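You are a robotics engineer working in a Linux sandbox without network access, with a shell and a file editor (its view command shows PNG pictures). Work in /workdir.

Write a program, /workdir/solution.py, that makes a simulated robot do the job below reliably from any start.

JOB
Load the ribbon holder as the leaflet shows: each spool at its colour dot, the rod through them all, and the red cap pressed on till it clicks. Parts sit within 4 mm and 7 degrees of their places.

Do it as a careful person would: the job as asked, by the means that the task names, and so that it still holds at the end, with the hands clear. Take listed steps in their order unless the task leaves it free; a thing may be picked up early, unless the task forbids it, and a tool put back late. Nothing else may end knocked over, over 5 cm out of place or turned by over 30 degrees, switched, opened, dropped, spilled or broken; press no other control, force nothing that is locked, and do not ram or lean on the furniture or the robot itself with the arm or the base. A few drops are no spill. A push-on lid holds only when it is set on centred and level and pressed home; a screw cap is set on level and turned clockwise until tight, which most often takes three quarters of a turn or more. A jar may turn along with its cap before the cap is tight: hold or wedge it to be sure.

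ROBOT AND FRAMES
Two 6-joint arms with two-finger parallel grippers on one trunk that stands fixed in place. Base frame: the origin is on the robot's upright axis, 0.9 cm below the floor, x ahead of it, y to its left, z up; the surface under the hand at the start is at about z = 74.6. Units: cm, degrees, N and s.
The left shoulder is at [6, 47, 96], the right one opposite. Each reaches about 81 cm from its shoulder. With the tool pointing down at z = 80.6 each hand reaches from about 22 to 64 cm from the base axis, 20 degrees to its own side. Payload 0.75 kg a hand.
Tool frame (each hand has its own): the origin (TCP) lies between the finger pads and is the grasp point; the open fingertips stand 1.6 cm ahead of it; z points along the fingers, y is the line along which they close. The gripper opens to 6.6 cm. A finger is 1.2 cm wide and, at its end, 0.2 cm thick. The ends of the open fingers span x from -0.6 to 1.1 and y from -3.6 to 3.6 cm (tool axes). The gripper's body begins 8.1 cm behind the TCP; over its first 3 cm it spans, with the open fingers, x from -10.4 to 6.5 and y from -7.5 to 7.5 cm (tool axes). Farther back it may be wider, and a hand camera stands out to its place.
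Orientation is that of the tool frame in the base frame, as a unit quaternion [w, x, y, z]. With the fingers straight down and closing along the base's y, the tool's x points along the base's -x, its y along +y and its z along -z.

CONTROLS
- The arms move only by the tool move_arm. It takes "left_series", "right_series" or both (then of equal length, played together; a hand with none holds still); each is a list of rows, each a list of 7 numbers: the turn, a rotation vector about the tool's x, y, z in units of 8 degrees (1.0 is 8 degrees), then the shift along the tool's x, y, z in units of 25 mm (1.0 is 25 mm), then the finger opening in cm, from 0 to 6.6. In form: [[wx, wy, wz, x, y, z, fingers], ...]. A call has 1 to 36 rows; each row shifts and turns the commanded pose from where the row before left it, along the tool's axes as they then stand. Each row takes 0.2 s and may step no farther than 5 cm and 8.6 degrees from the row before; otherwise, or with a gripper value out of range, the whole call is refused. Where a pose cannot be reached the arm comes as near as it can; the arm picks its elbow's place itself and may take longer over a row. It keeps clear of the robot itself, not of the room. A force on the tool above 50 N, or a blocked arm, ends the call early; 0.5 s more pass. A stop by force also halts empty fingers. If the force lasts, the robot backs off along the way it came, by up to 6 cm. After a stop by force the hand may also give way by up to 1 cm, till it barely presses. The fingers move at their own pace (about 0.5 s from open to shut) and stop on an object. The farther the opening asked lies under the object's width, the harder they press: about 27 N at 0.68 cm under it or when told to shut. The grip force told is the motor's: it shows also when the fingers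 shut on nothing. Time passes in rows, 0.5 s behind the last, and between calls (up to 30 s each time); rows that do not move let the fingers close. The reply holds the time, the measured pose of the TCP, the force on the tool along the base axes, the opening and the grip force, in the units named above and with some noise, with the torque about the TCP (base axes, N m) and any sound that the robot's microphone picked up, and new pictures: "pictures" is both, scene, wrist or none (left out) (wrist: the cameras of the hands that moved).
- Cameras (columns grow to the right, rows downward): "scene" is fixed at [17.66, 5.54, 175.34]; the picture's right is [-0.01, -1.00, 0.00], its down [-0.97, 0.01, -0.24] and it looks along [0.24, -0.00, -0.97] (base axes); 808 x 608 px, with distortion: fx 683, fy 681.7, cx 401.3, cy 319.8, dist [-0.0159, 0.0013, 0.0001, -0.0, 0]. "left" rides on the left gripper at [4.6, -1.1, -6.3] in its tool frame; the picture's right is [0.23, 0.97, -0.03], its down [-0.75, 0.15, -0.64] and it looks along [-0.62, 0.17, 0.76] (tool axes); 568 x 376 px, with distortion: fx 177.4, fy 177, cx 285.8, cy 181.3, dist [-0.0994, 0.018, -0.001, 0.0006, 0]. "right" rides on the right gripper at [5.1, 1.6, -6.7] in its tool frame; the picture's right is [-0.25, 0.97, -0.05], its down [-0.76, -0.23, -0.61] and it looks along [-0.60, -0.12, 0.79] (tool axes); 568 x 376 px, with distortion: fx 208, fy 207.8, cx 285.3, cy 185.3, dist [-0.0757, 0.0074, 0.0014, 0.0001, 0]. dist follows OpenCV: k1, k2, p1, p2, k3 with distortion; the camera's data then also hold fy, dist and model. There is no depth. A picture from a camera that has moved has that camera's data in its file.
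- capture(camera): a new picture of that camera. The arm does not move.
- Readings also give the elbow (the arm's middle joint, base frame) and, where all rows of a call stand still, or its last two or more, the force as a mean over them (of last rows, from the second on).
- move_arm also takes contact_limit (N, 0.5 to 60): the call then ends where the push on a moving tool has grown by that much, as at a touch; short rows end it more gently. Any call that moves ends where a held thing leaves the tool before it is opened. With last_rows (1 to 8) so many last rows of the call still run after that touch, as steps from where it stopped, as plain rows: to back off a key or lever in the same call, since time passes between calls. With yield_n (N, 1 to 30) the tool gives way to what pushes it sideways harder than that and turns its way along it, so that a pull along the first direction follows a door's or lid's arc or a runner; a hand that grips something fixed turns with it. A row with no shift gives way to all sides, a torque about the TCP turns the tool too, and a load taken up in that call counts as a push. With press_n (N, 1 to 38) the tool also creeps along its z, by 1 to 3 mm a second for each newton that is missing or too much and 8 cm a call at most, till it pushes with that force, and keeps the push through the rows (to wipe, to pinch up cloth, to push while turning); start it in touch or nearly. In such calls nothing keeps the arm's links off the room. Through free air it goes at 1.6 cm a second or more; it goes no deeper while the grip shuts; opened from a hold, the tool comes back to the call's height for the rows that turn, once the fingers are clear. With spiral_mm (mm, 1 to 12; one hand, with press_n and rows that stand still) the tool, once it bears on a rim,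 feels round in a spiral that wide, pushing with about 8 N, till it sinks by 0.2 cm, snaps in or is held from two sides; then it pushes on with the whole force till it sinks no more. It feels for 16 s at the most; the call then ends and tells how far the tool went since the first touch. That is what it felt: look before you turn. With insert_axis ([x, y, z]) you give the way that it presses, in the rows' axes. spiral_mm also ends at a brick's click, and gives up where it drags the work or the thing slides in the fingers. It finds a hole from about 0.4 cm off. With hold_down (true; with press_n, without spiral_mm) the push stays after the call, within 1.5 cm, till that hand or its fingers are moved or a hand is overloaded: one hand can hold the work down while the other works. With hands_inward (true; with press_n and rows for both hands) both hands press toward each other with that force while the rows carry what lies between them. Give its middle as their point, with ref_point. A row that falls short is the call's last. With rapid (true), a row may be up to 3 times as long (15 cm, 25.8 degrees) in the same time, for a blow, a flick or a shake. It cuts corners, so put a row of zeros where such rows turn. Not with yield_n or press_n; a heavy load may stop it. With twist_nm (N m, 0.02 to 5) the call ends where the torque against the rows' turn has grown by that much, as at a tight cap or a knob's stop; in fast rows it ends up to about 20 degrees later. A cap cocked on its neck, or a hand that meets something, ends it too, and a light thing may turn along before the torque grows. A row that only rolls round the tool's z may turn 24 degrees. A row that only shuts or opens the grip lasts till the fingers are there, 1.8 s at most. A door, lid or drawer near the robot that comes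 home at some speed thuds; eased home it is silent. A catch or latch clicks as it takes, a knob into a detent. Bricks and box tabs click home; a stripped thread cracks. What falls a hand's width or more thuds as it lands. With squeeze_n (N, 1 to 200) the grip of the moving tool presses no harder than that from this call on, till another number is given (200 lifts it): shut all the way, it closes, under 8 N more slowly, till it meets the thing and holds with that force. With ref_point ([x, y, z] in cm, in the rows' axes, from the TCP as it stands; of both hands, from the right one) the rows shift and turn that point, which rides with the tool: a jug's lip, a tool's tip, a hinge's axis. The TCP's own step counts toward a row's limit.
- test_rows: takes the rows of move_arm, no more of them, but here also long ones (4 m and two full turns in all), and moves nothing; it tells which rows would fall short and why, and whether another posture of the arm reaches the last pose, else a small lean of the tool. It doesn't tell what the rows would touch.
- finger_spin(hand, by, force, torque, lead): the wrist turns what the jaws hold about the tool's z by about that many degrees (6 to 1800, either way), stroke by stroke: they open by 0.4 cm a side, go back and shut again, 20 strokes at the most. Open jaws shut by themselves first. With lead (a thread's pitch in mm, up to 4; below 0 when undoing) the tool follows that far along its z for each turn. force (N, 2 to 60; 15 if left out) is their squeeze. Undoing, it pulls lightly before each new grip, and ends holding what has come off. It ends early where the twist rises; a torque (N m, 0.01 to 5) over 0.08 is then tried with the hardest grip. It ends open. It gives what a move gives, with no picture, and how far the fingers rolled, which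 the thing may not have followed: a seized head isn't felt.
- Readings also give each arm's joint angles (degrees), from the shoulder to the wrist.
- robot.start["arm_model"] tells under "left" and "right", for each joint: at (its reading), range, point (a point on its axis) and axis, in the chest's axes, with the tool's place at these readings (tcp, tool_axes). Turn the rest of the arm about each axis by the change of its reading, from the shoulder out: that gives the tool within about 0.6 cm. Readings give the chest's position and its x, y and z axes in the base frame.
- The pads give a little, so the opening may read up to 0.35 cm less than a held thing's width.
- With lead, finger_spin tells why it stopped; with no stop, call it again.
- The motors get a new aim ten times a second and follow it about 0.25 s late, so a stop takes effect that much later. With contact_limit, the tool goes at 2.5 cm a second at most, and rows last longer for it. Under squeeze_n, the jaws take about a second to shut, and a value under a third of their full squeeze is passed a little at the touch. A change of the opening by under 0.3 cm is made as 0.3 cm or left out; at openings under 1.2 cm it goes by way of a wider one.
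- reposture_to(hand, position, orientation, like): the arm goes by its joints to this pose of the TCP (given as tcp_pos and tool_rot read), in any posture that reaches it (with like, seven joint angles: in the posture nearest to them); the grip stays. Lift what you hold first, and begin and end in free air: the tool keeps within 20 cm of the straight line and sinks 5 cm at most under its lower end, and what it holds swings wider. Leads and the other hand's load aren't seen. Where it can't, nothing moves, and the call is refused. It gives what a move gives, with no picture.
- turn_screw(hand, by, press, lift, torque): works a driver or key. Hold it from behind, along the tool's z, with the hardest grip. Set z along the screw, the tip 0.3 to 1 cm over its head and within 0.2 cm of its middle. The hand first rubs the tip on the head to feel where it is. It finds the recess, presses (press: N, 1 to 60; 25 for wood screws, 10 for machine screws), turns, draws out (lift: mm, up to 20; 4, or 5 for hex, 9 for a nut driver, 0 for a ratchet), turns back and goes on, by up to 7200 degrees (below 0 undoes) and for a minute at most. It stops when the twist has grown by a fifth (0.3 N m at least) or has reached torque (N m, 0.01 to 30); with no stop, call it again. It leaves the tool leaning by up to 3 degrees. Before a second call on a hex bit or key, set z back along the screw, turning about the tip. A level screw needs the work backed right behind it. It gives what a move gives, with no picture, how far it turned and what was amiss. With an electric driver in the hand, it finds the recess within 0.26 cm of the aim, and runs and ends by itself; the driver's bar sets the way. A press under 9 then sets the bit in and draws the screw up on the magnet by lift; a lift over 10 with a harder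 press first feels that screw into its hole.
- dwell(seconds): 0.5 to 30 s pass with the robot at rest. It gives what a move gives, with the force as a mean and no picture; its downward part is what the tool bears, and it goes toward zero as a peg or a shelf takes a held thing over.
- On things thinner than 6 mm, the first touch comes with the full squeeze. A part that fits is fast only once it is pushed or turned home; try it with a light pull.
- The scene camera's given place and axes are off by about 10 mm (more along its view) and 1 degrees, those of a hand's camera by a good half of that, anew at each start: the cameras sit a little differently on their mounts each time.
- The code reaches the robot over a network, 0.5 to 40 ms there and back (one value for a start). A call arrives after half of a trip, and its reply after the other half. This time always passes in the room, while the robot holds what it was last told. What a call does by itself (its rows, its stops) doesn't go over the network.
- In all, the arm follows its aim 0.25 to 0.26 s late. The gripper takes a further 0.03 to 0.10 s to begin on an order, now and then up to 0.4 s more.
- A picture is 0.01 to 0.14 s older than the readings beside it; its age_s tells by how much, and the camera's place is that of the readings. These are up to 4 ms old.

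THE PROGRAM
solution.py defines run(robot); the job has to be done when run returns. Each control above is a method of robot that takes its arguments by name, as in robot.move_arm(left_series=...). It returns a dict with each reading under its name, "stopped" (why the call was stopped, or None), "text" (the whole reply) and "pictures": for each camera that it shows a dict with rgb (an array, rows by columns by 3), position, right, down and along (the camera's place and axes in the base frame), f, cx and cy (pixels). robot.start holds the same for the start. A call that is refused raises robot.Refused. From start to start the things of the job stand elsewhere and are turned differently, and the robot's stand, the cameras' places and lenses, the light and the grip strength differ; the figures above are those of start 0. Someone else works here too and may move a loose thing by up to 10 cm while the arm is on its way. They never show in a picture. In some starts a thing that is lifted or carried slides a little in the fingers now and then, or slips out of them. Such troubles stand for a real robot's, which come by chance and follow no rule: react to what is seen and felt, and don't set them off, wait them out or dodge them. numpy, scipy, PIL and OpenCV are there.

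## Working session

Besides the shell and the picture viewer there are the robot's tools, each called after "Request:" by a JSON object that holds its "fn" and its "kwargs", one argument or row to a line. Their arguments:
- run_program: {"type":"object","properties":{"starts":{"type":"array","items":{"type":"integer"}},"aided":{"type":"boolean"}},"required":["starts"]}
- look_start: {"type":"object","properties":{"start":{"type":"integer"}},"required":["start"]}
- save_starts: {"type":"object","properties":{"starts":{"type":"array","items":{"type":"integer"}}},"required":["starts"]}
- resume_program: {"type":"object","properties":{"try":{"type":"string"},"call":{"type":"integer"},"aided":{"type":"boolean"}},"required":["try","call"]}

Start 0 reads:
time_s: 0.0
left_tcp_pos: [32.16, 14.88, 103.23]
left_tool_rot: [-0.006, 0.002, 1.0, 0.009]
left_wrist_force: [0.4, -0.4, -0.9]
left_wrist_torque: [0.01, 0.01, 0.01]
left_gripper_width: 6.6
left_gripper_force: 0.1
left_joint angles: [50.8, 11.6, 0.0, 80.3, 0.0, 89.4, 50.6]
left_elbow: [13.5, 37.8, 124.19]
right_tcp_pos: [31.93, -15.11, 102.27]
right_tool_rot: [-0.007, -0.002, 1.0, -0.009]
right_wrist_force: [0.3, -0.3, -0.3]
right_wrist_torque: [-0.01, 0.0, -0.03]
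right_gripper_width: 6.6
right_gripper_force: 0.0
right_joint angles: [50.9, 11.1, 0.0, 82.8, 0.0, 87.4, 50.7]
right_elbow: [13.28, -38.0, 124.3]
chest position: [0.01, 0.02, 95.99]
chest axes: [[1.0, -0.0003, 0.0], [0.0003, 1.0, 0.0], [0.0, 0.0, 1.0]]
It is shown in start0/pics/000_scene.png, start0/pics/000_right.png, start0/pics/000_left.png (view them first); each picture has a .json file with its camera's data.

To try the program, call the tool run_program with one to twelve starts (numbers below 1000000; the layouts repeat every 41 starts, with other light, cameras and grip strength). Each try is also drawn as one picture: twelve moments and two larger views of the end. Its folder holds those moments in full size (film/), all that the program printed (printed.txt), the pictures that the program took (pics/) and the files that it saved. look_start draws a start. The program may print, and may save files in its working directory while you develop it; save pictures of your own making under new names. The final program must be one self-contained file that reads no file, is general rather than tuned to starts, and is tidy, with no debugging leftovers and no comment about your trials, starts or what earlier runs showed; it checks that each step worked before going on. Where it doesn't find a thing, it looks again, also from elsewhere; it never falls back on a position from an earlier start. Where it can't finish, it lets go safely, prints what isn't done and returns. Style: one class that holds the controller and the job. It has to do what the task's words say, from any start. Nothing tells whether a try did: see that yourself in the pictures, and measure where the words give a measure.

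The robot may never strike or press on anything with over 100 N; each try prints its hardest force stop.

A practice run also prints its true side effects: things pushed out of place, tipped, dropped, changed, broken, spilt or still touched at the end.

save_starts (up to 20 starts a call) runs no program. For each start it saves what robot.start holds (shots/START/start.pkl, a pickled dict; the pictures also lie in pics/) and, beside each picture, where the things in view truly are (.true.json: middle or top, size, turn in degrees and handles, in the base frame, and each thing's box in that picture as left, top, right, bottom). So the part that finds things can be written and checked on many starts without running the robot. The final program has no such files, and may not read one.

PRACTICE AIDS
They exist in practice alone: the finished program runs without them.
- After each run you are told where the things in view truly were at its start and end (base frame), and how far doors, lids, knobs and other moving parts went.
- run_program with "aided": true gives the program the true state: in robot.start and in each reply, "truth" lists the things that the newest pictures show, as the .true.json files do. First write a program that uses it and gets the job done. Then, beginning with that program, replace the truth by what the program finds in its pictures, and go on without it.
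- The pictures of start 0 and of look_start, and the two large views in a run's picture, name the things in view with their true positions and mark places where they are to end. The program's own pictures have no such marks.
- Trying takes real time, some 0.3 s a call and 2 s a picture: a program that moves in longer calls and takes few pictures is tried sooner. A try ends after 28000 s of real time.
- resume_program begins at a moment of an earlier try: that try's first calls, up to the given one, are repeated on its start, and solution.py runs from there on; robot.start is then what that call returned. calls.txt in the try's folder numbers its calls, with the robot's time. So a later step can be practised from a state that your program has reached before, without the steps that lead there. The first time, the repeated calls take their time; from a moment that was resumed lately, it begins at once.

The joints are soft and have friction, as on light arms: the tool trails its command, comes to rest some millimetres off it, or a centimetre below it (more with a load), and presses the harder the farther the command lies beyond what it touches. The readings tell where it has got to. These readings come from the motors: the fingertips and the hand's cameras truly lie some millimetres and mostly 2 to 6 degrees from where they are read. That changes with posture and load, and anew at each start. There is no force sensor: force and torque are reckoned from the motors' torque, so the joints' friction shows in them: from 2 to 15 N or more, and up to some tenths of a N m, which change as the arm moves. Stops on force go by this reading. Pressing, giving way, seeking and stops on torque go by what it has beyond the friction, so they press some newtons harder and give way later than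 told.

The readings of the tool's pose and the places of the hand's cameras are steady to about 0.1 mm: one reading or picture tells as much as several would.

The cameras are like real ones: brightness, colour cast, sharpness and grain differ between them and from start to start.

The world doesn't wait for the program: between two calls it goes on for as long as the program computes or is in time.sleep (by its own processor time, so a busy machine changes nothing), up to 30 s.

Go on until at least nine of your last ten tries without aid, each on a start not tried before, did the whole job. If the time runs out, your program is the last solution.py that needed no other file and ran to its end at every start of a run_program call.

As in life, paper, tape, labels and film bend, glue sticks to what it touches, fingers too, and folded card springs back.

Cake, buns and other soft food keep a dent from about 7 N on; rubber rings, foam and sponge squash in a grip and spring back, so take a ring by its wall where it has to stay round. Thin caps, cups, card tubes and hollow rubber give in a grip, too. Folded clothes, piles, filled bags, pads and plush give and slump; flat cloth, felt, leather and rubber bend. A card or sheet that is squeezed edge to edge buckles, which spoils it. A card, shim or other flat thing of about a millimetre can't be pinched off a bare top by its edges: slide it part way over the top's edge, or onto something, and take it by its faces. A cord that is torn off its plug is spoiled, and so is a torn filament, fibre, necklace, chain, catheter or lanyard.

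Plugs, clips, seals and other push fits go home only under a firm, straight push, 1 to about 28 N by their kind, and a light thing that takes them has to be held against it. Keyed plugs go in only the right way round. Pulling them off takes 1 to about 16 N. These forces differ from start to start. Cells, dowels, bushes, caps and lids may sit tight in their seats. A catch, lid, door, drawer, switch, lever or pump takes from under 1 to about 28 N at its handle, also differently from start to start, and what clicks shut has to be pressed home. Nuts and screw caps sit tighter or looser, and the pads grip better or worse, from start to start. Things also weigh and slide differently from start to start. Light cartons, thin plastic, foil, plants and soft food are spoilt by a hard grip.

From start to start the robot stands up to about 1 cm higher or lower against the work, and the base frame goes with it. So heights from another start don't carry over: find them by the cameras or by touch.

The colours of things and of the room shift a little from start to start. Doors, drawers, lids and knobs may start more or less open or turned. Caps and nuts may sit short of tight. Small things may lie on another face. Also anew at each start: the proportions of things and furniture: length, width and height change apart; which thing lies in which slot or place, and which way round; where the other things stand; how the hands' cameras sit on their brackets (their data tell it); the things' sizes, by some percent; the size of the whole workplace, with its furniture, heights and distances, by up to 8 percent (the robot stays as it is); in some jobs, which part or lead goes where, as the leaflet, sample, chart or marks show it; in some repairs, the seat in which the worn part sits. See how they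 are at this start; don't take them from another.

```bash
cd /workdir; ls -laR . | head -50; cat start0/pics/*.json; nproc; python3 -c "import cv2, scipy, numpy; print(cv2.__version__, scipy.__version__, numpy.__version__)"; pip list 2>/dev/null
```

```text
.:
total 16
drwxr-xr-x  4 agent agent 4096 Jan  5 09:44 .
drwxr-xr-x 22 root  root  4096 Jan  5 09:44 ..
drwxr-xr-x  2 agent agent 4096 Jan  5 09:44 pics
drwxr-xr-x  3 agent agent 4096 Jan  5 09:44 start0

./pics:
total 8
drwxr-xr-x 2 agent agent 4096 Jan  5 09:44 .
drwxr-xr-x 4 agent agent 4096 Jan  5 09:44 ..

./start0:
total 12
drwxr-xr-x 3 agent agent 4096 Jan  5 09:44 .
drwxr-xr-x 4 agent agent 4096 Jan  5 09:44 ..
drwxr-xr-x 2 agent agent 4096 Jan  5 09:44 pics

./start0/pics:
total 1344
drwxr-xr-x 2 agent agent   4096 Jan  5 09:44 .
drwxr-xr-x 3 agent agent   4096 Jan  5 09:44 ..
-rw-r--r-- 1 agent agent    271 Jan  1  1970 000_left.json
-rw-r--r-- 1 agent agent 328583 Jan  1  1970 000_left.png
-rw-r--r-- 1 agent agent    276 Jan  1  1970 000_right.json
-rw-r--r-- 1 agent agent 308510 Jan  1  1970 000_right.png
-rw-r--r-- 1 agent agent    269 Jan  1  1970 000_scene.json
-rw-r--r-- 1 agent agent 709766 Jan  1  1970 000_scene.png
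{"position": [27.57, 13.6, 109.67], "right": [-0.2229, 0.9733, 0.0543], "down": [0.7579, 0.1381, 0.6375], "along": [0.613, 0.1833, -0.7685], "f": 177.4, "cx": 285.8, "cy": 181.3, "fy": 177.0, "dist": [-0.0994, 0.018, -0.001, 0.0006, 0], "model": "radial", "age_s": 0.049}{"position": [26.87, -13.38, 109.05], "right": [0.2464, 0.9688, 0.0275], "down": [0.7685, -0.2126, 0.6035], "along": [0.5904, -0.1276, -0.7969], "f": 208.0, "cx": 285.3, "cy": 185.3, "fy": 207.8, "dist": [-0.0757, 0.0074, 0.0014, 0.0001, 0], "model": "radial", "age_s": 0.041}{"position": [17.66, 5.54, 175.34], "right": [-0.0077, -1.0, 0.0], "down": [-0.9707, 0.0075, -0.2402], "along": [0.2402, -0.0019, -0.9707], "f": 683.0, "cx": 401.3, "cy": 319.8, "fy": 681.7, "dist": [-0.0159, 0.0013, 0.0001, -0.0, 0], "model": "radial", "age_s": 0.022}2
4.12.0 1.16.1 2.3.5
```

View /workdir/start0/pics/000_scene.png

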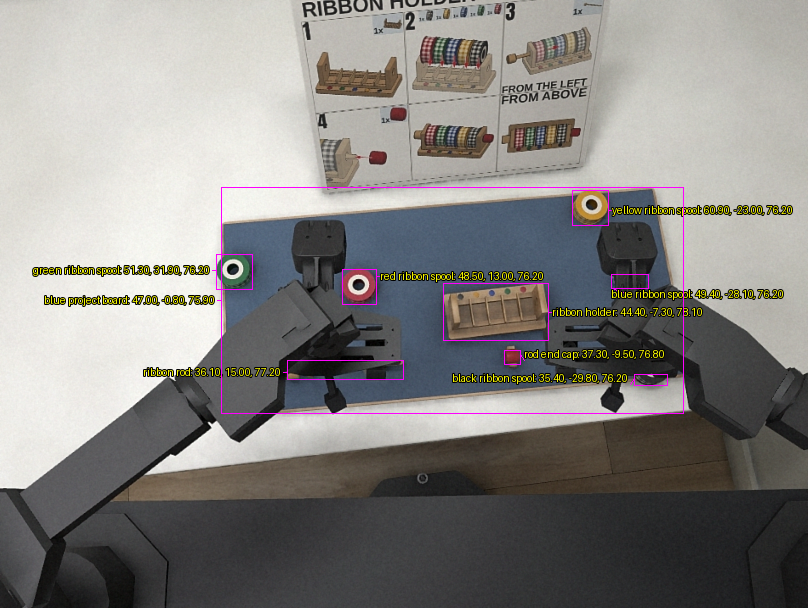

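View /workdir/start0/pics/000_right.png

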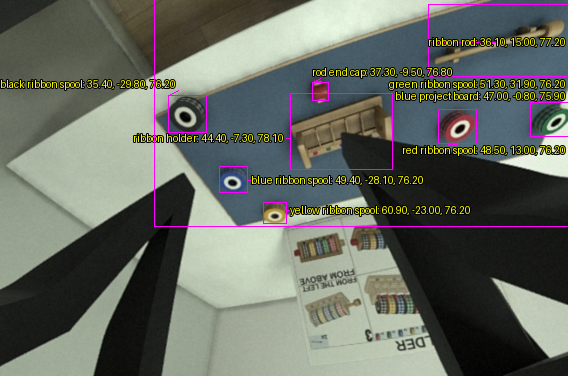

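View /workdir/start0/pics/000_left.png

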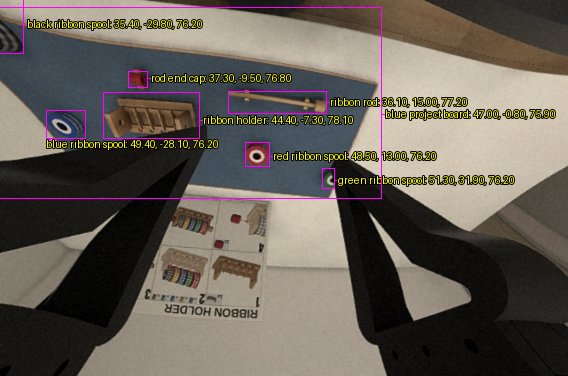

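Request:
{"fn": "save_starts", "kwargs": {
  "starts": [0,1,2,3,4,5,6,7,8,9,10,11,12,13,14,15,16,17,18,19]
}}

```text
shots/0: start.pkl, pics/000_scene.true.json, pics/000_right.true.json, pics/000_left.true.json
shots/1: start.pkl, pics/000_scene.true.json, pics/000_right.true.json, pics/000_left.true.json
shots/2: start.pkl, pics/000_scene.true.json, pics/000_right.true.json, pics/000_left.true.json
shots/3: start.pkl, pics/000_scene.true.json, pics/000_right.true.json, pics/000_left.true.json
shots/4: start.pkl, pics/000_scene.true.json, pics/000_right.true.json, pics/000_left.true.json
shots/5: start.pkl, pics/000_scene.true.json, pics/000_right.true.json, pics/000_left.true.json
shots/6: start.pkl, pics/000_scene.true.json, pics/000_right.true.json, pics/000_left.true.json
shots/7: start.pkl, pics/000_scene.true.json, pics/000_right.true.json, pics/000_left.true.json
shots/8: start.pkl, pics/000_scene.true.json, pics/000_right.true.json, pics/000_left.true.json
shots/9: start.pkl, pics/000_scene.true.json, pics/000_right.true.json, pics/000_left.true.json
shots/10: start.pkl, pics/000_scene.true.json, pics/000_right.true.json, pics/000_left.true.json
shots/11: start.pkl, pics/000_scene.true.json, pics/000_right.true.json, pics/000_left.true.json
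shots/12: start.pkl, pics/000_scene.true.json, pics/000_right.true.json, pics/000_left.true.json
shots/13: start.pkl, pics/000_scene.true.json, pics/000_right.true.json, pics/000_left.true.json
shots/14: start.pkl, pics/000_scene.true.json, pics/000_right.true.json, pics/000_left.true.json
shots/15: start.pkl, pics/000_scene.true.json, pics/000_right.true.json, pics/000_left.true.json
shots/16: start.pkl, pics/000_scene.true.json, pics/000_right.true.json, pics/000_left.true.json
shots/17: start.pkl, pics/000_scene.true.json, pics/000_right.true.json, pics/000_left.true.json
shots/18: start.pkl, pics/000_scene.true.json, pics/000_right.true.json, pics/000_left.true.json
shots/19: start.pkl, pics/000_scene.true.json, pics/000_right.true.json, pics/000_left.true.json
```

```bash
cd /workdir; ls -R shots | head -30; cat shots/0/pics/*scene*.true.json; python3 -c "
import pickle
d=pickle.load(open('shots/0/start.pkl','rb'))
for k,v in d.items():
    if k!='pictures': print(k,v)
for k,v in d['pictures'].items(): print(k,{a:b for a,b in v.items() if a!='rgb'})
"
```

```text
shots:
0
1
10
11
12
13
14
15
16
17
18
19
2
3
4
5
6
7
8
9

shots/0:
pics
start.pkl

shots/0/pics:
000_left.json
000_left.png
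000_left.true.json
{"time_s": 0.0, "things": [{"name": "ribbon holder", "centre": [44.4, -7.3, 78.1], "size": [14.7, 7.0, 5.7], "yaw": 96.0, "tilt": 0, "foot_top_z": [75.2, 80.9], "box": [443, 283, 548, 340]}, {"name": "red ribbon spool", "centre": [48.5, 13.0, 76.2], "size": [5.0, 5.0, 2.0], "yaw": -33.0, "tilt": 0, "foot_top_z": [75.2, 77.2], "box": [342, 269, 376, 304]}, {"name": "green ribbon spool", "centre": [51.3, 31.9, 76.2], "size": [5.0, 5.0, 2.0], "yaw": -140.0, "tilt": 0, "foot_top_z": [75.2, 77.2], "box": [216, 254, 252, 289]}, {"name": "blue ribbon spool", "centre": [49.4, -28.1, 76.2], "size": [5.0, 5.0, 2.0], "yaw": -121.0, "tilt": 0, "foot_top_z": [75.2, 77.2], "box": [611, 274, 648, 288]}, {"name": "yellow ribbon spool", "centre": [60.9, -23.0, 76.2], "size": [5.0, 5.0, 2.0], "yaw": -37.0, "tilt": 0, "foot_top_z": [75.2, 77.2], "box": [572, 190, 608, 225]}, {"name": "black ribbon spool", "centre": [35.4, -29.8, 76.2], "size": [5.0, 5.0, 2.0], "yaw": 111.0, "tilt": 0, "foot_top_z": [75.2, 77.2], "box": [634, 374, 667, 385]}, {"name": "ribbon rod", "centre": [36.1, 15.0, 77.2], "size": [2.0, 2.0, 17.0], "yaw": 4.0, "tilt": 90, "foot_top_z": [76.0, 78.4], "box": [287, 360, 403, 379]}, {"name": "rod end cap", "centre": [37.3, -9.5, 76.8], "size": [2.0, 2.0, 2.0], "yaw": 4.0, "tilt": 90, "foot_top_z": [75.7, 77.9], "box": [504, 350, 520, 364]}, {"name": "blue project board", "centre": [47.0, -0.8, 75.9], "size": [68.7, 30.6, 2.6], "yaw": -86.0, "tilt": 0, "foot_top_z": [74.6, 77.2], "box": [221, 187, 683, 413]}]}stopped None
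text time_s: 0.0
left_tcp_pos: [32.16, 14.88, 103.23]
left_tool_rot: [-0.006, 0.002, 1.0, 0.009]
left_wrist_force: [0.4, -0.4, -0.9]
left_wrist_torque: [0.01, 0.01, 0.01]
left_gripper_width: 6.6
left_gripper_force: 0.1
left_joint angles: [50.8, 11.6, 0.0, 80.3, 0.0, 89.4, 50.6]
left_elbow: [13.5, 37.8, 124.19]
right_tcp_pos: [31.93, -15.11, 102.27]
right_tool_rot: [-0.007, -0.002, 1.0, -0.009]
right_wrist_force: [0.3, -0.3, -0.3]
right_wrist_torque: [-0.01, 0.0, -0.03]
right_gripper_width: 6.6
right_gripper_force: 0.0
right_joint angles: [50.9, 11.1, 0.0, 82.8, 0.0, 87.4, 50.7]
right_elbow: [13.28, -38.0, 124.3]
chest position: [0.01, 0.02, 95.99]
chest axes: [[1.0, -0.0003, 0.0], [0.0003, 1.0, 0.0], [0.0, 0.0, 1.0]]
time_s 0.0
left_tcp_pos [32.16, 14.88, 103.23]
left_tool_rot [-0.006, 0.002, 1.0, 0.009]
left_wrist_force [0.4, -0.4, -0.9]
left_wrist_torque [0.01, 0.01, 0.01]
left_gripper_width 6.6
left_gripper_force 0.1
left_joint angles [50.8, 11.6, 0.0, 80.3, 0.0, 89.4, 50.6]
left_elbow [13.5, 37.8, 124.19]
right_tcp_pos [31.93, -15.11, 102.27]
right_tool_rot [-0.007, -0.002, 1.0, -0.009]
right_wrist_force [0.3, -0.3, -0.3]
right_wrist_torque [-0.01, 0.0, -0.03]
right_gripper_width 6.6
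right_gripper_force 0.0
right_joint angles [50.9, 11.1, 0.0, 82.8, 0.0, 87.4, 50.7]
right_elbow [13.28, -38.0, 124.3]
chest position [0.01, 0.02, 95.99]
chest axes [[1.0, -0.0003, 0.0], [0.0003, 1.0, 0.0], [0.0, 0.0, 1.0]]
arm_model {'left': {'at': [50.84, 11.63, 0.0, 80.26, -0.01, 89.37, 50.62], 'range': [[-175.0, 175.0], [-104.0, 70.0], [0.0, 0.0], [2.0, 178.0], [-175.0, 175.0], [-105.0, 126.0], [-175.0, 175.0]], 'point': [[6.0, 47.0, -4.81], [6.0, 47.0, 0.0], [6.0, 47.0, 0.0], [13.5, 37.79, 28.18], [26.12, 22.29, 27.52], [32.44, 14.54, 27.19], [32.29, 14.72, 16.72]], 'axis': [[0.0, 0.0, -1.0], [0.7754, 0.6315, 0.0], [0.0, 0.0, 0.0], [0.7754, 0.6315, 0.0], [-0.6311, 0.775, 0.033], [0.7754, 0.6315, 0.0001], [0.0138, -0.0172, 0.9998]], 'slides': [False, False, False, False, False, False, False], 'tcp': [32.17, 14.88, 7.22], 'tool_axes': [[-0.9999, 0.003, 0.0131], [0.0032, 0.9998, 0.0171], [-0.013, 0.0172, -0.9998]]}, 'right': {'at': [50.91, 11.09, 0.0, 82.82, -0.01, 87.36, 50.69], 'range': [[-175.0, 175.0], [-104.0, 70.0], [0.0, 0.0], [2.0, 178.0], [-175.0, 175.0], [-105.0, 126.0], [-175.0, 175.0]], 'point': [[6.0, -47.0, -4.8], [6.0, -47.0, 0.0], [6.0, -47.0, 0.0], [13.32, -37.99, 28.29], [25.9, -22.5, 26.93], [32.19, -14.75, 26.25], [32.05, -14.94, 15.78]], 'axis': [[0.0, 0.0, 1.0], [-0.7762, 0.6305, 0.0], [0.0, 0.0, 0.0], [-0.7762, 0.6305, 0.0], [0.629, 0.7744, -0.0681], [-0.7762, 0.6305, -0.0001], [-0.0139, -0.0173, -0.9998]], 'slides': [False, False, False, False, False, False, False], 'tcp': [31.92, -15.1, 6.28], 'tool_axes': [[-0.9999, -0.003, 0.0131], [-0.0032, 0.9998, -0.0173], [-0.0131, -0.0173, -0.9998]]}}
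scene {'position': array([ 17.66,   5.54, 175.34]), 'right': array([-0.0077, -1.    ,  0.    ]), 'down': array([-0.9707,  0.0075, -0.2402]), 'along': array([ 0.2402, -0.0019, -0.9707]), 'f': 683.0, 'cx': 401.3, 'cy': 319.8, 'fy': 681.7, 'dist': array([-0.0159,  0.0013,  0.0001, -0.    ,  0.    ]), 'model': 'radial', 'age_s': 0.022}
right {'position': array([ 26.87, -13.38, 109.05]), 'right': array([0.2464, 0.9688, 0.0275]), 'down': array([ 0.7685, -0.2126,  0.6035]), 'along': array([ 0.5904, -0.1276, -0.7969]), 'f': 208.0, 'cx': 285.3, 'cy': 185.3, 'fy': 207.8, 'dist': array([-0.0757,  0.0074,  0.0014,  0.0001,  0.    ]), 'model': 'radial', 'age_s': 0.041}
left {'position': array([ 27.57,  13.6 , 109.67]), 'right': array([-0.2229,  0.9733,  0.0543]), 'down': array([0.7579, 0.1381, 0.6375]), 'along': array([ 0.613 ,  0.1833, -0.7685]), 'f': 177.4, 'cx': 285.8, 'cy': 181.3, 'fy': 177.0, 'dist': array([-0.0994,  0.018 , -0.001 ,  0.0006,  0.    ]), 'model': 'radial', 'age_s': 0.049}
```

```bash
cd /workdir; mkdir -p tmp; cat > tmp/mont.py <<'E'
import pickle,cv2,numpy as np,json,sys
ims=[]
for s in range(20):
    d=pickle.load(open(f'shots/{s}/start.pkl','rb'))
    im=d['pictures']['scene']['rgb'][:,:,::-1].copy()
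    c=d['pictures']['scene']
    print(s,im.shape,c['position'],c['along'],c['f'],[ (d['pictures'][h]['rgb'].shape,d['pictures'][h]['f']) for h in ('left','right')])
    im=cv2.resize(im,(808,608))
    cv2.putText(im,str(s),(10,30),0,1,(0,0,255),2)
    ims.append(im)
    T={}
    for cam in ('scene','left','right'):
        for t in json.load(open(f'shots/{s}/pics/000_{cam}.true.json'))['things']: T[t['name']]=t
    for n,t in T.items(): print('   ',n,t['centre'],t['size'],t['yaw'],t['tilt'],t['foot_top_z'])
for k in range(0,20,4):
    cv2.imwrite(f'tmp/m{k//4}.png',np.vstack([np.hstack(ims[k:k+2]),np.hstack(ims[k+2:k+4])]))
E
python3 tmp/mont.py
```

```text
0 (608, 808, 3) [ 17.66   5.54 175.34] [ 0.2402 -0.0019 -0.9707] 683.0 [((376, 568, 3), 177.4), ((376, 568, 3), 208.0)]
    ribbon holder [44.4, -7.3, 78.1] [14.7, 7.0, 5.7] 96.0 0 [75.2, 80.9]
    red ribbon spool [48.5, 13.0, 76.2] [5.0, 5.0, 2.0] -33.0 0 [75.2, 77.2]
    green ribbon spool [51.3, 31.9, 76.2] [5.0, 5.0, 2.0] -140.0 0 [75.2, 77.2]
    blue ribbon spool [49.4, -28.1, 76.2] [5.0, 5.0, 2.0] -121.0 0 [75.2, 77.2]
    yellow ribbon spool [60.9, -23.0, 76.2] [5.0, 5.0, 2.0] -37.0 0 [75.2, 77.2]
    black ribbon spool [35.4, -29.8, 76.2] [5.0, 5.0, 2.0] 111.0 0 [75.2, 77.2]
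    ribbon rod [36.1, 15.0, 77.2] [2.0, 2.0, 17.0] 4.0 90 [76.0, 78.4]
    rod end cap [37.3, -9.5, 76.8] [2.0, 2.0, 2.0] 4.0 90 [75.7, 77.9]
    blue project board [47.0, -0.8, 75.9] [68.7, 30.6, 2.6] -86.0 0 [74.6, 77.2]
1 (608, 808, 3) [ 23.61 -69.97 150.21] [ 0.1869  0.7297 -0.6578] 704.2 [((376, 568, 3), 225.6), ((376, 568, 3), 201.2)]
    ribbon holder [46.0, -8.8, 83.7] [15.3, 7.1, 5.8] -106.0 0 [80.8, 86.6]
    red ribbon spool [54.1, -28.1, 81.8] [5.0, 5.0, 2.1] -93.0 0 [80.8, 82.9]
    black ribbon spool [50.4, 22.9, 81.8] [5.0, 5.0, 2.1] -17.0 0 [80.8, 82.9]
    green ribbon spool [47.3, -33.4, 81.8] [5.0, 5.0, 2.1] 141.0 0 [80.8, 82.9]
    blue ribbon spool [35.7, -26.1, 81.8] [5.0, 5.0, 2.1] 160.0 0 [80.8, 82.9]
    yellow ribbon spool [67.5, 17.2, 81.3] [5.0, 5.0, 2.1] 102.0 0 [80.2, 82.4]
    ribbon rod [34.6, 8.2, 82.8] [2.1, 2.1, 17.8] 4.0 90 [81.6, 84.0]
    rod end cap [35.9, -17.4, 82.4] [2.1, 2.1, 2.1] 4.0 90 [81.2, 83.5]
    blue project board [45.6, -8.3, 81.5] [71.8, 30.8, 2.6] -86.0 0 [80.2, 82.8]
    leaflet [74.0, -8.2, 93.5] [42.0, 19.3, 26.5] -85.0 0 [80.2, 106.7]
2 (608, 808, 3) [ 25.5    0.83 178.95] [ 0.1492 -0.0461 -0.9877] 640.9 [((376, 568, 3), 233.7), ((376, 568, 3), 181.1)]
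    ribbon holder [50.6, -0.9, 78.7] [15.2, 7.4, 6.1] -84.0 0 [75.6, 81.7]
    red ribbon spool [39.9, -17.0, 76.7] [5.3, 5.3, 2.1] 23.0 0 [75.6, 77.7]
    black ribbon spool [60.0, -28.3, 76.7] [5.3, 5.3, 2.1] -119.0 0 [75.6, 77.7]
    green ribbon spool [58.1, 32.0, 76.7] [5.3, 5.3, 2.1] 148.0 0 [75.6, 77.7]
    yellow ribbon spool [44.4, -30.2, 76.7] [5.3, 5.3, 2.1] -174.0 0 [75.6, 77.7]
    blue ribbon spool [55.3, 23.9, 76.7] [5.3, 5.3, 2.1] 104.0 0 [75.6, 77.7]
    ribbon rod [40.9, 20.3, 77.8] [2.1, 2.1, 17.6] 1.0 90 [76.5, 79.0]
    rod end cap [41.0, -5.1, 77.3] [2.1, 2.1, 2.1] 1.0 90 [76.1, 78.5]
    blue project board [51.6, 3.4, 76.4] [71.3, 32.2, 2.7] -89.0 0 [75.0, 77.8]
3 (608, 808, 3) [ 15.95  13.72 166.04] [ 0.2839 -0.1876 -0.9403] 639.7 [((376, 568, 3), 205.4), ((376, 568, 3), 169.4)]
    ribbon holder [48.7, -2.3, 72.1] [14.8, 7.5, 6.1] 101.0 0 [69.0, 75.2]
    red ribbon spool [59.5, 19.8, 70.1] [5.3, 5.3, 2.1] -62.0 0 [69.0, 71.1]
    yellow ribbon spool [54.6, -30.9, 70.1] [5.3, 5.3, 2.1] 77.0 0 [69.0, 71.1]
    blue ribbon spool [55.4, 31.8, 69.9] [5.3, 5.3, 2.1] -160.0 9 [68.3, 71.5]
    green ribbon spool [45.3, -24.2, 70.1] [5.3, 5.3, 2.1] 180.0 0 [69.0, 71.1]
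    black ribbon spool [61.6, -13.6, 70.1] [5.3, 5.3, 2.1] -44.0 0 [69.0, 71.1]
    ribbon rod [40.4, 12.0, 71.2] [2.2, 2.2, 17.1] 3.0 90 [69.9, 72.5]
    rod end cap [41.0, -12.6, 70.7] [2.2, 2.2, 2.1] 3.0 90 [69.5, 71.9]
    blue project board [51.6, -4.1, 69.8] [69.2, 32.6, 2.7] -87.0 0 [68.4, 71.2]
    leaflet [80.4, -1.7, 81.7] [42.0, 19.3, 26.5] -86.0 0 [68.4, 95.0]
4 (608, 808, 3) [-38.19  54.74 169.68] [ 0.5782 -0.4512 -0.6797] 786.6 [((376, 568, 3), 175.4), ((376, 568, 3), 195.0)]
    ribbon holder [38.0, -10.1, 75.0] [15.2, 7.4, 6.0] -53.0 0 [72.0, 78.0]
    blue ribbon spool [41.5, 7.2, 73.0] [5.3, 5.3, 2.1] 169.0 0 [72.0, 74.1]
    green ribbon spool [45.3, 25.0, 73.0] [5.3, 5.3, 2.1] 113.0 0 [72.0, 74.1]
    black ribbon spool [45.1, -24.2, 73.0] [5.3, 5.3, 2.1] -27.0 0 [72.0, 74.1]
    yellow ribbon spool [31.1, -26.6, 73.0] [5.3, 5.3, 2.1] 55.0 0 [72.0, 74.1]
    ribbon rod [24.8, 14.1, 74.1] [2.1, 2.1, 17.6] -178.0 90 [72.8, 75.4]
    rod end cap [25.1, -11.3, 73.6] [2.1, 2.1, 2.1] 2.0 90 [72.4, 74.8]
    blue project board [35.7, -2.6, 72.7] [71.2, 32.2, 2.7] -88.0 0 [71.4, 74.1]
    leaflet [63.0, -3.2, 84.6] [42.0, 19.3, 26.5] -86.0 0 [71.4, 97.9]
5 (608, 808, 3) [ 15.75 -31.52 170.46] [ 0.2821  0.3053 -0.9095] 610.5 [((376, 568, 3), 213.0), ((376, 568, 3), 170.4)]
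    ribbon holder [50.3, -13.3, 73.3] [14.7, 7.1, 5.8] 161.0 0 [70.4, 76.2]
    red ribbon spool [56.5, 10.3, 71.5] [5.0, 5.0, 2.1] -116.0 0 [70.4, 72.5]
    green ribbon spool [41.0, -43.2, 71.2] [5.0, 5.0, 2.1] 157.0 7 [69.8, 72.7]
    yellow ribbon spool [51.1, -26.0, 71.5] [5.0, 5.0, 2.1] -125.0 0 [70.4, 72.5]
    blue ribbon spool [56.7, 29.5, 71.2] [5.0, 5.0, 2.1] 136.0 7 [69.7, 72.7]
    black ribbon spool [29.9, -32.5, 71.2] [5.0, 5.0, 2.1] 64.0 7 [69.8, 72.6]
    ribbon rod [38.1, 9.8, 72.5] [2.0, 2.0, 17.1] -1.0 90 [71.3, 73.7]
    rod end cap [37.5, -14.8, 72.0] [2.0, 2.0, 2.1] 179.0 90 [70.9, 73.1]
    blue project board [47.7, -6.9, 71.2] [69.1, 30.6, 2.6] -91.0 0 [69.9, 72.5]
6 (608, 808, 3) [ 23.26 -21.48 185.39] [ 0.1857  0.224  -0.9567] 620.3 [((376, 568, 3), 178.8), ((376, 568, 3), 187.3)]
    ribbon holder [50.6, -2.3, 84.4] [15.5, 7.4, 6.0] -173.0 0 [81.4, 87.4]
    red ribbon spool [59.1, -30.1, 82.5] [5.3, 5.3, 2.2] 134.0 0 [81.4, 83.6]
    blue ribbon spool [54.1, 29.4, 82.5] [5.3, 5.3, 2.2] 139.0 0 [81.4, 83.6]
    green ribbon spool [46.1, -41.3, 82.5] [5.3, 5.3, 2.2] -152.0 0 [81.4, 83.6]
    black ribbon spool [40.8, -21.5, 82.5] [5.3, 5.3, 2.2] 5.0 0 [81.4, 83.6]
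    yellow ribbon spool [51.1, 17.6, 82.5] [5.3, 5.3, 2.2] 118.0 0 [81.4, 83.6]
    ribbon rod [36.9, 11.0, 83.5] [2.1, 2.1, 18.0] 5.0 90 [82.3, 84.8]
    rod end cap [38.4, -14.9, 83.0] [2.1, 2.1, 2.2] 5.0 90 [81.9, 84.2]
    blue project board [48.5, -5.6, 82.2] [72.8, 32.1, 2.7] -85.0 0 [80.8, 83.5]
    leaflet [74.1, -3.5, 94.1] [42.0, 19.3, 26.5] -85.0 0 [80.8, 107.4]
7 (608, 808, 3) [ -3.33  18.77 204.15] [ 0.3465 -0.1581 -0.9246] 794.4 [((376, 568, 3), 182.8), ((376, 568, 3), 183.9)]
    ribbon holder [43.1, -3.5, 81.1] [15.8, 7.3, 6.0] 135.0 0 [78.2, 84.1]
    red ribbon spool [46.7, 28.2, 79.3] [5.2, 5.2, 2.2] -12.0 0 [78.2, 80.4]
    black ribbon spool [49.1, 21.9, 79.3] [5.2, 5.2, 2.2] 25.0 0 [78.2, 80.4]
    blue ribbon spool [34.9, -23.8, 79.3] [5.2, 5.2, 2.2] 65.0 0 [78.2, 80.4]
    green ribbon spool [54.0, -22.6, 79.3] [5.2, 5.2, 2.2] -65.0 0 [78.2, 80.4]
    yellow ribbon spool [44.7, -29.5, 79.3] [5.2, 5.2, 2.2] -67.0 0 [78.2, 80.4]
    ribbon rod [33.9, 14.0, 80.3] [2.1, 2.1, 18.3] -174.0 90 [79.0, 81.5]
    rod end cap [36.2, -12.2, 79.8] [2.1, 2.1, 2.2] 6.0 90 [78.7, 80.9]
    blue project board [45.9, -2.5, 78.9] [73.9, 31.7, 2.7] -84.0 0 [77.6, 80.3]
    leaflet [71.4, 0.3, 90.9] [42.0, 19.3, 26.5] -84.0 0 [77.6, 104.1]
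8 (608, 808, 3) [-16.95  69.7  180.11] [ 0.5266 -0.4675 -0.71  ] 771.1 [((376, 568, 3), 203.6), ((376, 568, 3), 180.2)]
    ribbon holder [45.7, 8.0, 80.2] [14.8, 7.6, 6.2] 77.0 0 [77.1, 83.3]
    red ribbon spool [48.8, -21.1, 78.2] [5.4, 5.4, 2.1] -16.0 0 [77.1, 79.2]
    yellow ribbon spool [54.0, 38.9, 78.2] [5.4, 5.4, 2.1] -122.0 0 [77.1, 79.2]
    black ribbon spool [50.0, 29.1, 78.2] [5.4, 5.4, 2.1] 85.0 0 [77.1, 79.2]
    green ribbon spool [55.8, -12.2, 78.2] [5.4, 5.4, 2.1] 168.0 0 [77.1, 79.2]
    blue ribbon spool [37.1, -16.4, 78.2] [5.4, 5.4, 2.1] 103.0 0 [77.1, 79.2]
    ribbon rod [36.0, 21.9, 79.3] [2.2, 2.2, 17.1] 4.0 90 [78.0, 80.6]
    rod end cap [37.3, -2.8, 78.8] [2.2, 2.2, 2.1] 4.0 90 [77.6, 80.0]
    blue project board [47.7, 6.1, 77.9] [69.3, 32.9, 2.8] -86.0 0 [76.5, 79.3]
9 (608, 808, 3) [ 14.54  61.77 139.63] [ 0.3958 -0.6714 -0.6266] 794.4 [((376, 568, 3), 182.3), ((376, 568, 3), 177.7)]
    ribbon holder [51.8, -8.6, 73.2] [15.7, 7.1, 5.8] -84.0 0 [70.3, 76.1]
    red ribbon spool [54.5, -23.3, 71.4] [5.1, 5.1, 2.2] 133.0 0 [70.3, 72.5]
    black ribbon spool [39.5, -15.6, 71.4] [5.1, 5.1, 2.2] -141.0 0 [70.3, 72.5]
    yellow ribbon spool [61.8, 30.5, 71.4] [5.1, 5.1, 2.2] -74.0 0 [70.3, 72.5]
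    green ribbon spool [66.5, -16.6, 71.4] [5.1, 5.1, 2.2] 34.0 0 [70.3, 72.5]
    blue ribbon spool [68.9, 19.6, 71.4] [5.1, 5.1, 2.2] -115.0 0 [70.3, 72.5]
    ribbon rod [43.9, 15.5, 72.3] [2.1, 2.1, 18.1] 0.0 90 [71.1, 73.5]
    rod end cap [43.3, -10.6, 71.9] [2.1, 2.1, 2.2] 0.0 90 [70.8, 73.0]
    blue project board [53.7, -2.1, 71.0] [73.3, 30.9, 2.6] -90.0 0 [69.7, 72.3]
10 (608, 808, 3) [-11.89  35.28 133.95] [ 0.5679 -0.5901 -0.5739] 802.4 [((376, 568, 3), 199.0), ((376, 568, 3), 200.9)]
    ribbon holder [42.2, -24.3, 75.8] [15.3, 7.1, 5.8] -89.0 0 [72.9, 78.7]
    red ribbon spool [44.8, -36.6, 73.9] [5.1, 5.1, 2.1] 61.0 0 [72.9, 75.0]
    black ribbon spool [51.6, 6.4, 73.9] [5.1, 5.1, 2.1] 125.0 0 [72.9, 75.0]
    green ribbon spool [31.3, -57.4, 73.4] [5.1, 5.1, 2.1] -178.0 0 [72.3, 74.4]
    yellow ribbon spool [45.8, -2.0, 73.9] [5.1, 5.1, 2.1] -60.0 0 [72.9, 75.0]
    blue ribbon spool [27.9, -46.4, 73.9] [5.1, 5.1, 2.1] 139.0 0 [72.9, 75.0]
    ribbon rod [33.6, -1.0, 74.9] [2.1, 2.1, 17.7] 173.0 90 [73.7, 76.1]
    rod end cap [29.9, -26.3, 74.4] [2.1, 2.1, 2.1] -7.0 90 [73.3, 75.6]
    blue project board [41.3, -19.3, 73.6] [71.7, 31.0, 2.6] -97.0 0 [72.3, 74.9]
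    leaflet [68.3, -22.6, 85.6] [42.0, 19.3, 26.5] -97.0 0 [72.3, 98.8]
11 (608, 808, 3) [-16.42  43.22 182.82] [ 0.3747 -0.4703 -0.799 ] 771.1 [((376, 568, 3), 219.4), ((376, 568, 3), 191.3)]
    ribbon holder [38.0, -12.4, 73.2] [14.7, 7.2, 5.8] 158.0 0 [70.3, 76.1]
    red ribbon spool [28.5, -23.7, 71.3] [5.1, 5.1, 2.0] 66.0 0 [70.3, 72.3]
    yellow ribbon spool [51.3, 1.7, 71.3] [5.1, 5.1, 2.0] 103.0 0 [70.3, 72.3]
    black ribbon spool [47.1, -35.2, 71.3] [5.1, 5.1, 2.0] 88.0 0 [70.3, 72.3]
    green ribbon spool [33.2, -43.7, 71.3] [5.1, 5.1, 2.0] -144.0 0 [70.3, 72.3]
    blue ribbon spool [43.9, 19.9, 71.3] [5.1, 5.1, 2.0] 23.0 0 [70.3, 72.3]
    ribbon rod [31.3, 7.2, 72.4] [2.1, 2.1, 17.0] -4.0 90 [71.1, 73.6]
    rod end cap [29.1, -17.2, 71.9] [2.1, 2.1, 2.0] -4.0 90 [70.8, 73.0]
    blue project board [40.1, -10.0, 71.0] [68.8, 31.1, 2.6] -94.0 0 [69.7, 72.3]
    leaflet [68.0, -12.3, 83.0] [42.0, 19.3, 26.5] -94.0 0 [69.7, 96.3]
12 (608, 808, 3) [  2.21  23.3  166.98] [ 0.3482 -0.1642 -0.9229] 708.8 [((376, 568, 3), 178.0), ((376, 568, 3), 188.2)]
    ribbon holder [37.8, 9.6, 76.2] [15.6, 7.4, 6.0] 93.0 0 [73.2, 79.2]
    red ribbon spool [49.1, -7.7, 74.2] [5.2, 5.2, 2.2] -160.0 0 [73.2, 75.3]
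    yellow ribbon spool [42.0, 22.8, 74.2] [5.2, 5.2, 2.2] 97.0 0 [73.2, 75.3]
    blue ribbon spool [43.3, 41.1, 74.2] [5.2, 5.2, 2.2] -46.0 0 [73.2, 75.3]
    green ribbon spool [42.8, -13.6, 74.2] [5.2, 5.2, 2.2] 106.0 0 [73.2, 75.3]
    black ribbon spool [31.0, -13.4, 74.2] [5.2, 5.2, 2.2] -4.0 0 [73.2, 75.3]
    ribbon rod [29.3, 22.9, 75.3] [2.1, 2.1, 18.0] -176.0 90 [74.0, 76.5]
    rod end cap [30.7, -3.1, 74.8] [2.1, 2.1, 2.2] 4.0 90 [73.6, 76.0]
    blue project board [40.8, 6.2, 73.9] [73.0, 32.0, 2.7] -86.0 0 [72.6, 75.3]
    leaflet [66.6, 8.1, 85.8] [42.0, 19.3, 26.5] -86.0 0 [72.6, 99.1]
13 (608, 808, 3) [ 20.74  58.67 154.21] [ 0.3313 -0.6347 -0.6981] 684.0 [((376, 568, 3), 194.1), ((376, 568, 3), 172.3)]
    ribbon holder [46.8, -1.4, 83.4] [14.8, 7.2, 5.9] -84.0 0 [80.5, 86.3]
    red ribbon spool [41.8, -26.3, 81.5] [5.1, 5.1, 2.1] 17.0 0 [80.5, 82.5]
    black ribbon spool [52.1, 26.4, 81.5] [5.1, 5.1, 2.1] 141.0 0 [80.5, 82.5]
    green ribbon spool [55.7, 7.4, 81.5] [5.1, 5.1, 2.1] 151.0 0 [80.5, 82.5]
    yellow ribbon spool [51.4, -30.9, 81.5] [5.1, 5.1, 2.1] 74.0 0 [80.5, 82.5]
    blue ribbon spool [58.1, -8.5, 81.5] [5.1, 5.1, 2.1] 30.0 0 [80.5, 82.5]
    ribbon rod [34.6, 16.7, 82.5] [2.1, 2.1, 17.1] -179.0 90 [81.3, 83.8]
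    rod end cap [34.7, -7.9, 82.1] [2.1, 2.1, 2.1] 1.0 90 [80.9, 83.2]
    blue project board [45.0, 0.4, 81.2] [69.1, 31.3, 2.6] -89.0 0 [79.9, 82.5]
    leaflet [72.1, 2.6, 93.2] [42.0, 19.3, 26.5] -87.0 0 [79.9, 106.4]
14 (608, 808, 3) [ 26.65 -62.96 162.62] [ 0.1644  0.6023 -0.7812] 662.4 [((376, 568, 3), 181.9), ((376, 568, 3), 188.3)]
    ribbon holder [48.9, -10.4, 80.5] [15.3, 7.5, 6.2] -97.0 0 [77.5, 83.6]
    red ribbon spool [61.6, 11.6, 78.5] [5.4, 5.4, 2.1] -2.0 0 [77.5, 79.6]
    black ribbon spool [56.4, 21.3, 78.5] [5.4, 5.4, 2.1] -1.0 0 [77.5, 79.6]
    blue ribbon spool [59.8, -40.1, 78.5] [5.4, 5.4, 2.1] -1.0 0 [77.5, 79.6]
    green ribbon spool [50.5, -28.8, 78.5] [5.4, 5.4, 2.1] -90.0 0 [77.5, 79.6]
    yellow ribbon spool [62.9, -31.7, 78.5] [5.4, 5.4, 2.1] 125.0 0 [77.5, 79.6]
    ribbon rod [38.4, 10.0, 79.6] [2.2, 2.2, 17.7] -177.0 90 [78.3, 80.9]
    rod end cap [39.2, -15.5, 79.1] [2.2, 2.2, 2.1] 3.0 90 [77.9, 80.3]
    blue project board [49.8, -6.6, 78.2] [71.7, 32.7, 2.8] -87.0 0 [76.9, 79.6]
    leaflet [77.4, -5.1, 90.1] [42.0, 19.3, 26.5] -87.0 0 [76.9, 103.4]
15 (608, 808, 3) [  7.66 -33.34 172.84] [ 0.2655  0.2614 -0.928 ] 716.5 [((376, 568, 3), 220.2), ((376, 568, 3), 237.0)]
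    ribbon holder [36.1, -17.1, 75.6] [15.3, 7.4, 6.0] -121.0 0 [72.6, 78.6]
    red ribbon spool [21.1, -38.6, 73.6] [5.2, 5.2, 2.1] -74.0 0 [72.6, 74.7]
    yellow ribbon spool [40.3, -48.7, 73.6] [5.2, 5.2, 2.1] 135.0 0 [72.6, 74.7]
    green ribbon spool [48.5, -24.6, 73.6] [5.2, 5.2, 2.1] 111.0 0 [72.6, 74.7]
    black ribbon spool [49.5, 10.4, 73.6] [5.2, 5.2, 2.1] 72.0 0 [72.6, 74.7]
    blue ribbon spool [49.2, -6.9, 73.6] [5.2, 5.2, 2.1] 27.0 0 [72.6, 74.7]
    ribbon rod [28.3, 3.2, 74.7] [2.1, 2.1, 17.7] 175.0 90 [73.4, 75.9]
    rod end cap [25.4, -22.0, 74.2] [2.1, 2.1, 2.1] -6.0 90 [73.0, 75.4]
    blue project board [36.9, -14.8, 73.3] [71.4, 31.9, 2.7] -95.0 0 [72.0, 74.7]
    leaflet [64.2, -17.3, 85.2] [42.0, 19.3, 26.5] -95.0 0 [72.0, 98.5]
16 (608, 808, 3) [-24.54  45.56 137.4 ] [ 0.7235 -0.4652 -0.51  ] 810.4 [((376, 568, 3), 189.3), ((376, 568, 3), 268.1)]
    ribbon holder [46.2, -5.5, 78.0] [15.0, 7.4, 6.0] -178.0 0 [75.0, 81.0]
    red ribbon spool [37.1, -22.1, 76.0] [5.2, 5.2, 2.1] 177.0 0 [75.0, 77.1]
    black ribbon spool [51.6, -16.5, 76.0] [5.2, 5.2, 2.1] -29.0 0 [75.0, 77.1]
    green ribbon spool [52.9, 11.6, 76.0] [5.2, 5.2, 2.1] 149.0 0 [75.0, 77.1]
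    yellow ribbon spool [49.2, 28.3, 76.0] [5.2, 5.2, 2.1] 168.0 0 [75.0, 77.1]
    blue ribbon spool [49.8, -36.9, 76.0] [5.2, 5.2, 2.1] -65.0 0 [75.0, 77.1]
    ribbon rod [31.2, 11.3, 77.1] [2.1, 2.1, 17.4] -178.0 90 [75.9, 78.4]
    rod end cap [31.5, -13.7, 76.6] [2.1, 2.1, 2.1] 2.0 90 [75.5, 77.8]
    blue project board [42.0, -5.2, 75.8] [70.3, 32.1, 2.7] -88.0 0 [74.4, 77.1]
    leaflet [67.9, -4.2, 87.7] [42.0, 19.3, 26.5] -88.0 0 [74.4, 100.9]
17 (608, 808, 3) [-19.49  35.04 135.97] [ 0.6861 -0.397  -0.6096] 733.6 [((376, 568, 3), 193.8), ((376, 568, 3), 203.0)]
    ribbon holder [44.8, -3.1, 75.1] [14.7, 7.3, 6.0] -41.0 0 [72.1, 78.1]
    red ribbon spool [65.0, -16.5, 73.1] [5.2, 5.2, 2.0] 28.0 0 [72.1, 74.2]
    green ribbon spool [53.1, -23.0, 73.1] [5.2, 5.2, 2.0] -133.0 0 [72.1, 74.2]
    blue ribbon spool [31.8, 29.0, 73.1] [5.2, 5.2, 2.0] -68.0 0 [72.1, 74.2]
    yellow ribbon spool [47.2, 36.6, 72.6] [5.2, 5.2, 2.0] -36.0 0 [71.5, 73.6]
    black ribbon spool [63.8, -29.8, 73.1] [5.2, 5.2, 2.0] -142.0 0 [72.1, 74.2]
    ribbon rod [29.3, 2.5, 74.2] [2.1, 2.1, 17.0] 43.0 90 [73.0, 75.5]
    rod end cap [45.6, -15.7, 73.7] [2.1, 2.1, 2.0] 43.0 90 [72.6, 74.9]
    blue project board [48.0, -2.6, 72.9] [68.6, 31.7, 2.7] -47.0 0 [71.5, 74.2]
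    leaflet [67.7, 18.2, 84.8] [42.0, 19.3, 26.5] -45.0 0 [71.5, 98.1]
18 (608, 808, 3) [-12.57   0.86 148.44] [ 0.5817  0.0616 -0.811 ] 431.7 [((376, 568, 3), 199.5), ((376, 568, 3), 191.4)]
    ribbon holder [46.3, -8.6, 82.8] [15.4, 7.1, 5.8] -165.0 0 [79.9, 85.7]
    red ribbon spool [55.1, 20.7, 81.0] [5.0, 5.0, 2.1] 92.0 0 [79.9, 82.0]
    black ribbon spool [64.4, -15.5, 81.0] [5.0, 5.0, 2.1] -36.0 0 [79.9, 82.0]
    yellow ribbon spool [61.7, 7.3, 81.0] [5.0, 5.0, 2.1] 4.0 0 [79.9, 82.0]
    blue ribbon spool [43.9, -22.4, 81.0] [5.0, 5.0, 2.1] 14.0 0 [79.9, 82.0]
    green ribbon spool [62.7, -40.7, 81.0] [5.0, 5.0, 2.1] 135.0 0 [79.9, 82.0]
    ribbon rod [40.1, 7.9, 81.9] [2.0, 2.0, 17.8] 6.0 90 [80.7, 83.1]
    rod end cap [42.4, -17.6, 81.5] [2.0, 2.0, 2.1] 6.0 90 [80.4, 82.6]
    blue project board [51.7, -8.2, 80.6] [72.1, 30.6, 2.6] -84.0 0 [79.3, 81.9]
19 (608, 808, 3) [ 17.74 -13.11 175.5 ] [ 1.772e-01 -4.000e-04 -9.842e-01] 592.0 [((376, 568, 3), 172.4), ((376, 568, 3), 181.2)]
    ribbon holder [44.7, -15.4, 78.3] [14.9, 7.1, 5.8] 64.0 0 [75.5, 81.2]
    red ribbon spool [57.6, 17.0, 76.5] [5.0, 5.0, 2.1] 133.0 0 [75.5, 77.5]
    green ribbon spool [57.2, -4.3, 76.5] [5.0, 5.0, 2.1] -90.0 0 [75.5, 77.5]
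    yellow ribbon spool [50.3, -31.4, 76.5] [5.0, 5.0, 2.1] 44.0 0 [75.5, 77.5]
    black ribbon spool [28.1, -28.9, 76.4] [5.0, 5.0, 2.1] 178.0 11 [74.9, 77.9]
    blue ribbon spool [46.2, -38.4, 76.5] [5.0, 5.0, 2.1] 25.0 0 [75.5, 77.5]
    ribbon rod [38.0, 6.2, 77.5] [2.0, 2.0, 17.3] 174.0 90 [76.3, 78.7]
    rod end cap [35.1, -18.4, 77.0] [2.0, 2.0, 2.1] 174.0 90 [75.9, 78.1]
    blue project board [46.0, -11.4, 76.2] [69.8, 30.6, 2.6] -96.0 0 [74.9, 77.5]
    leaflet [73.8, -17.5, 88.2] [42.0, 19.3, 26.5] -97.0 0 [74.9, 101.4]
```

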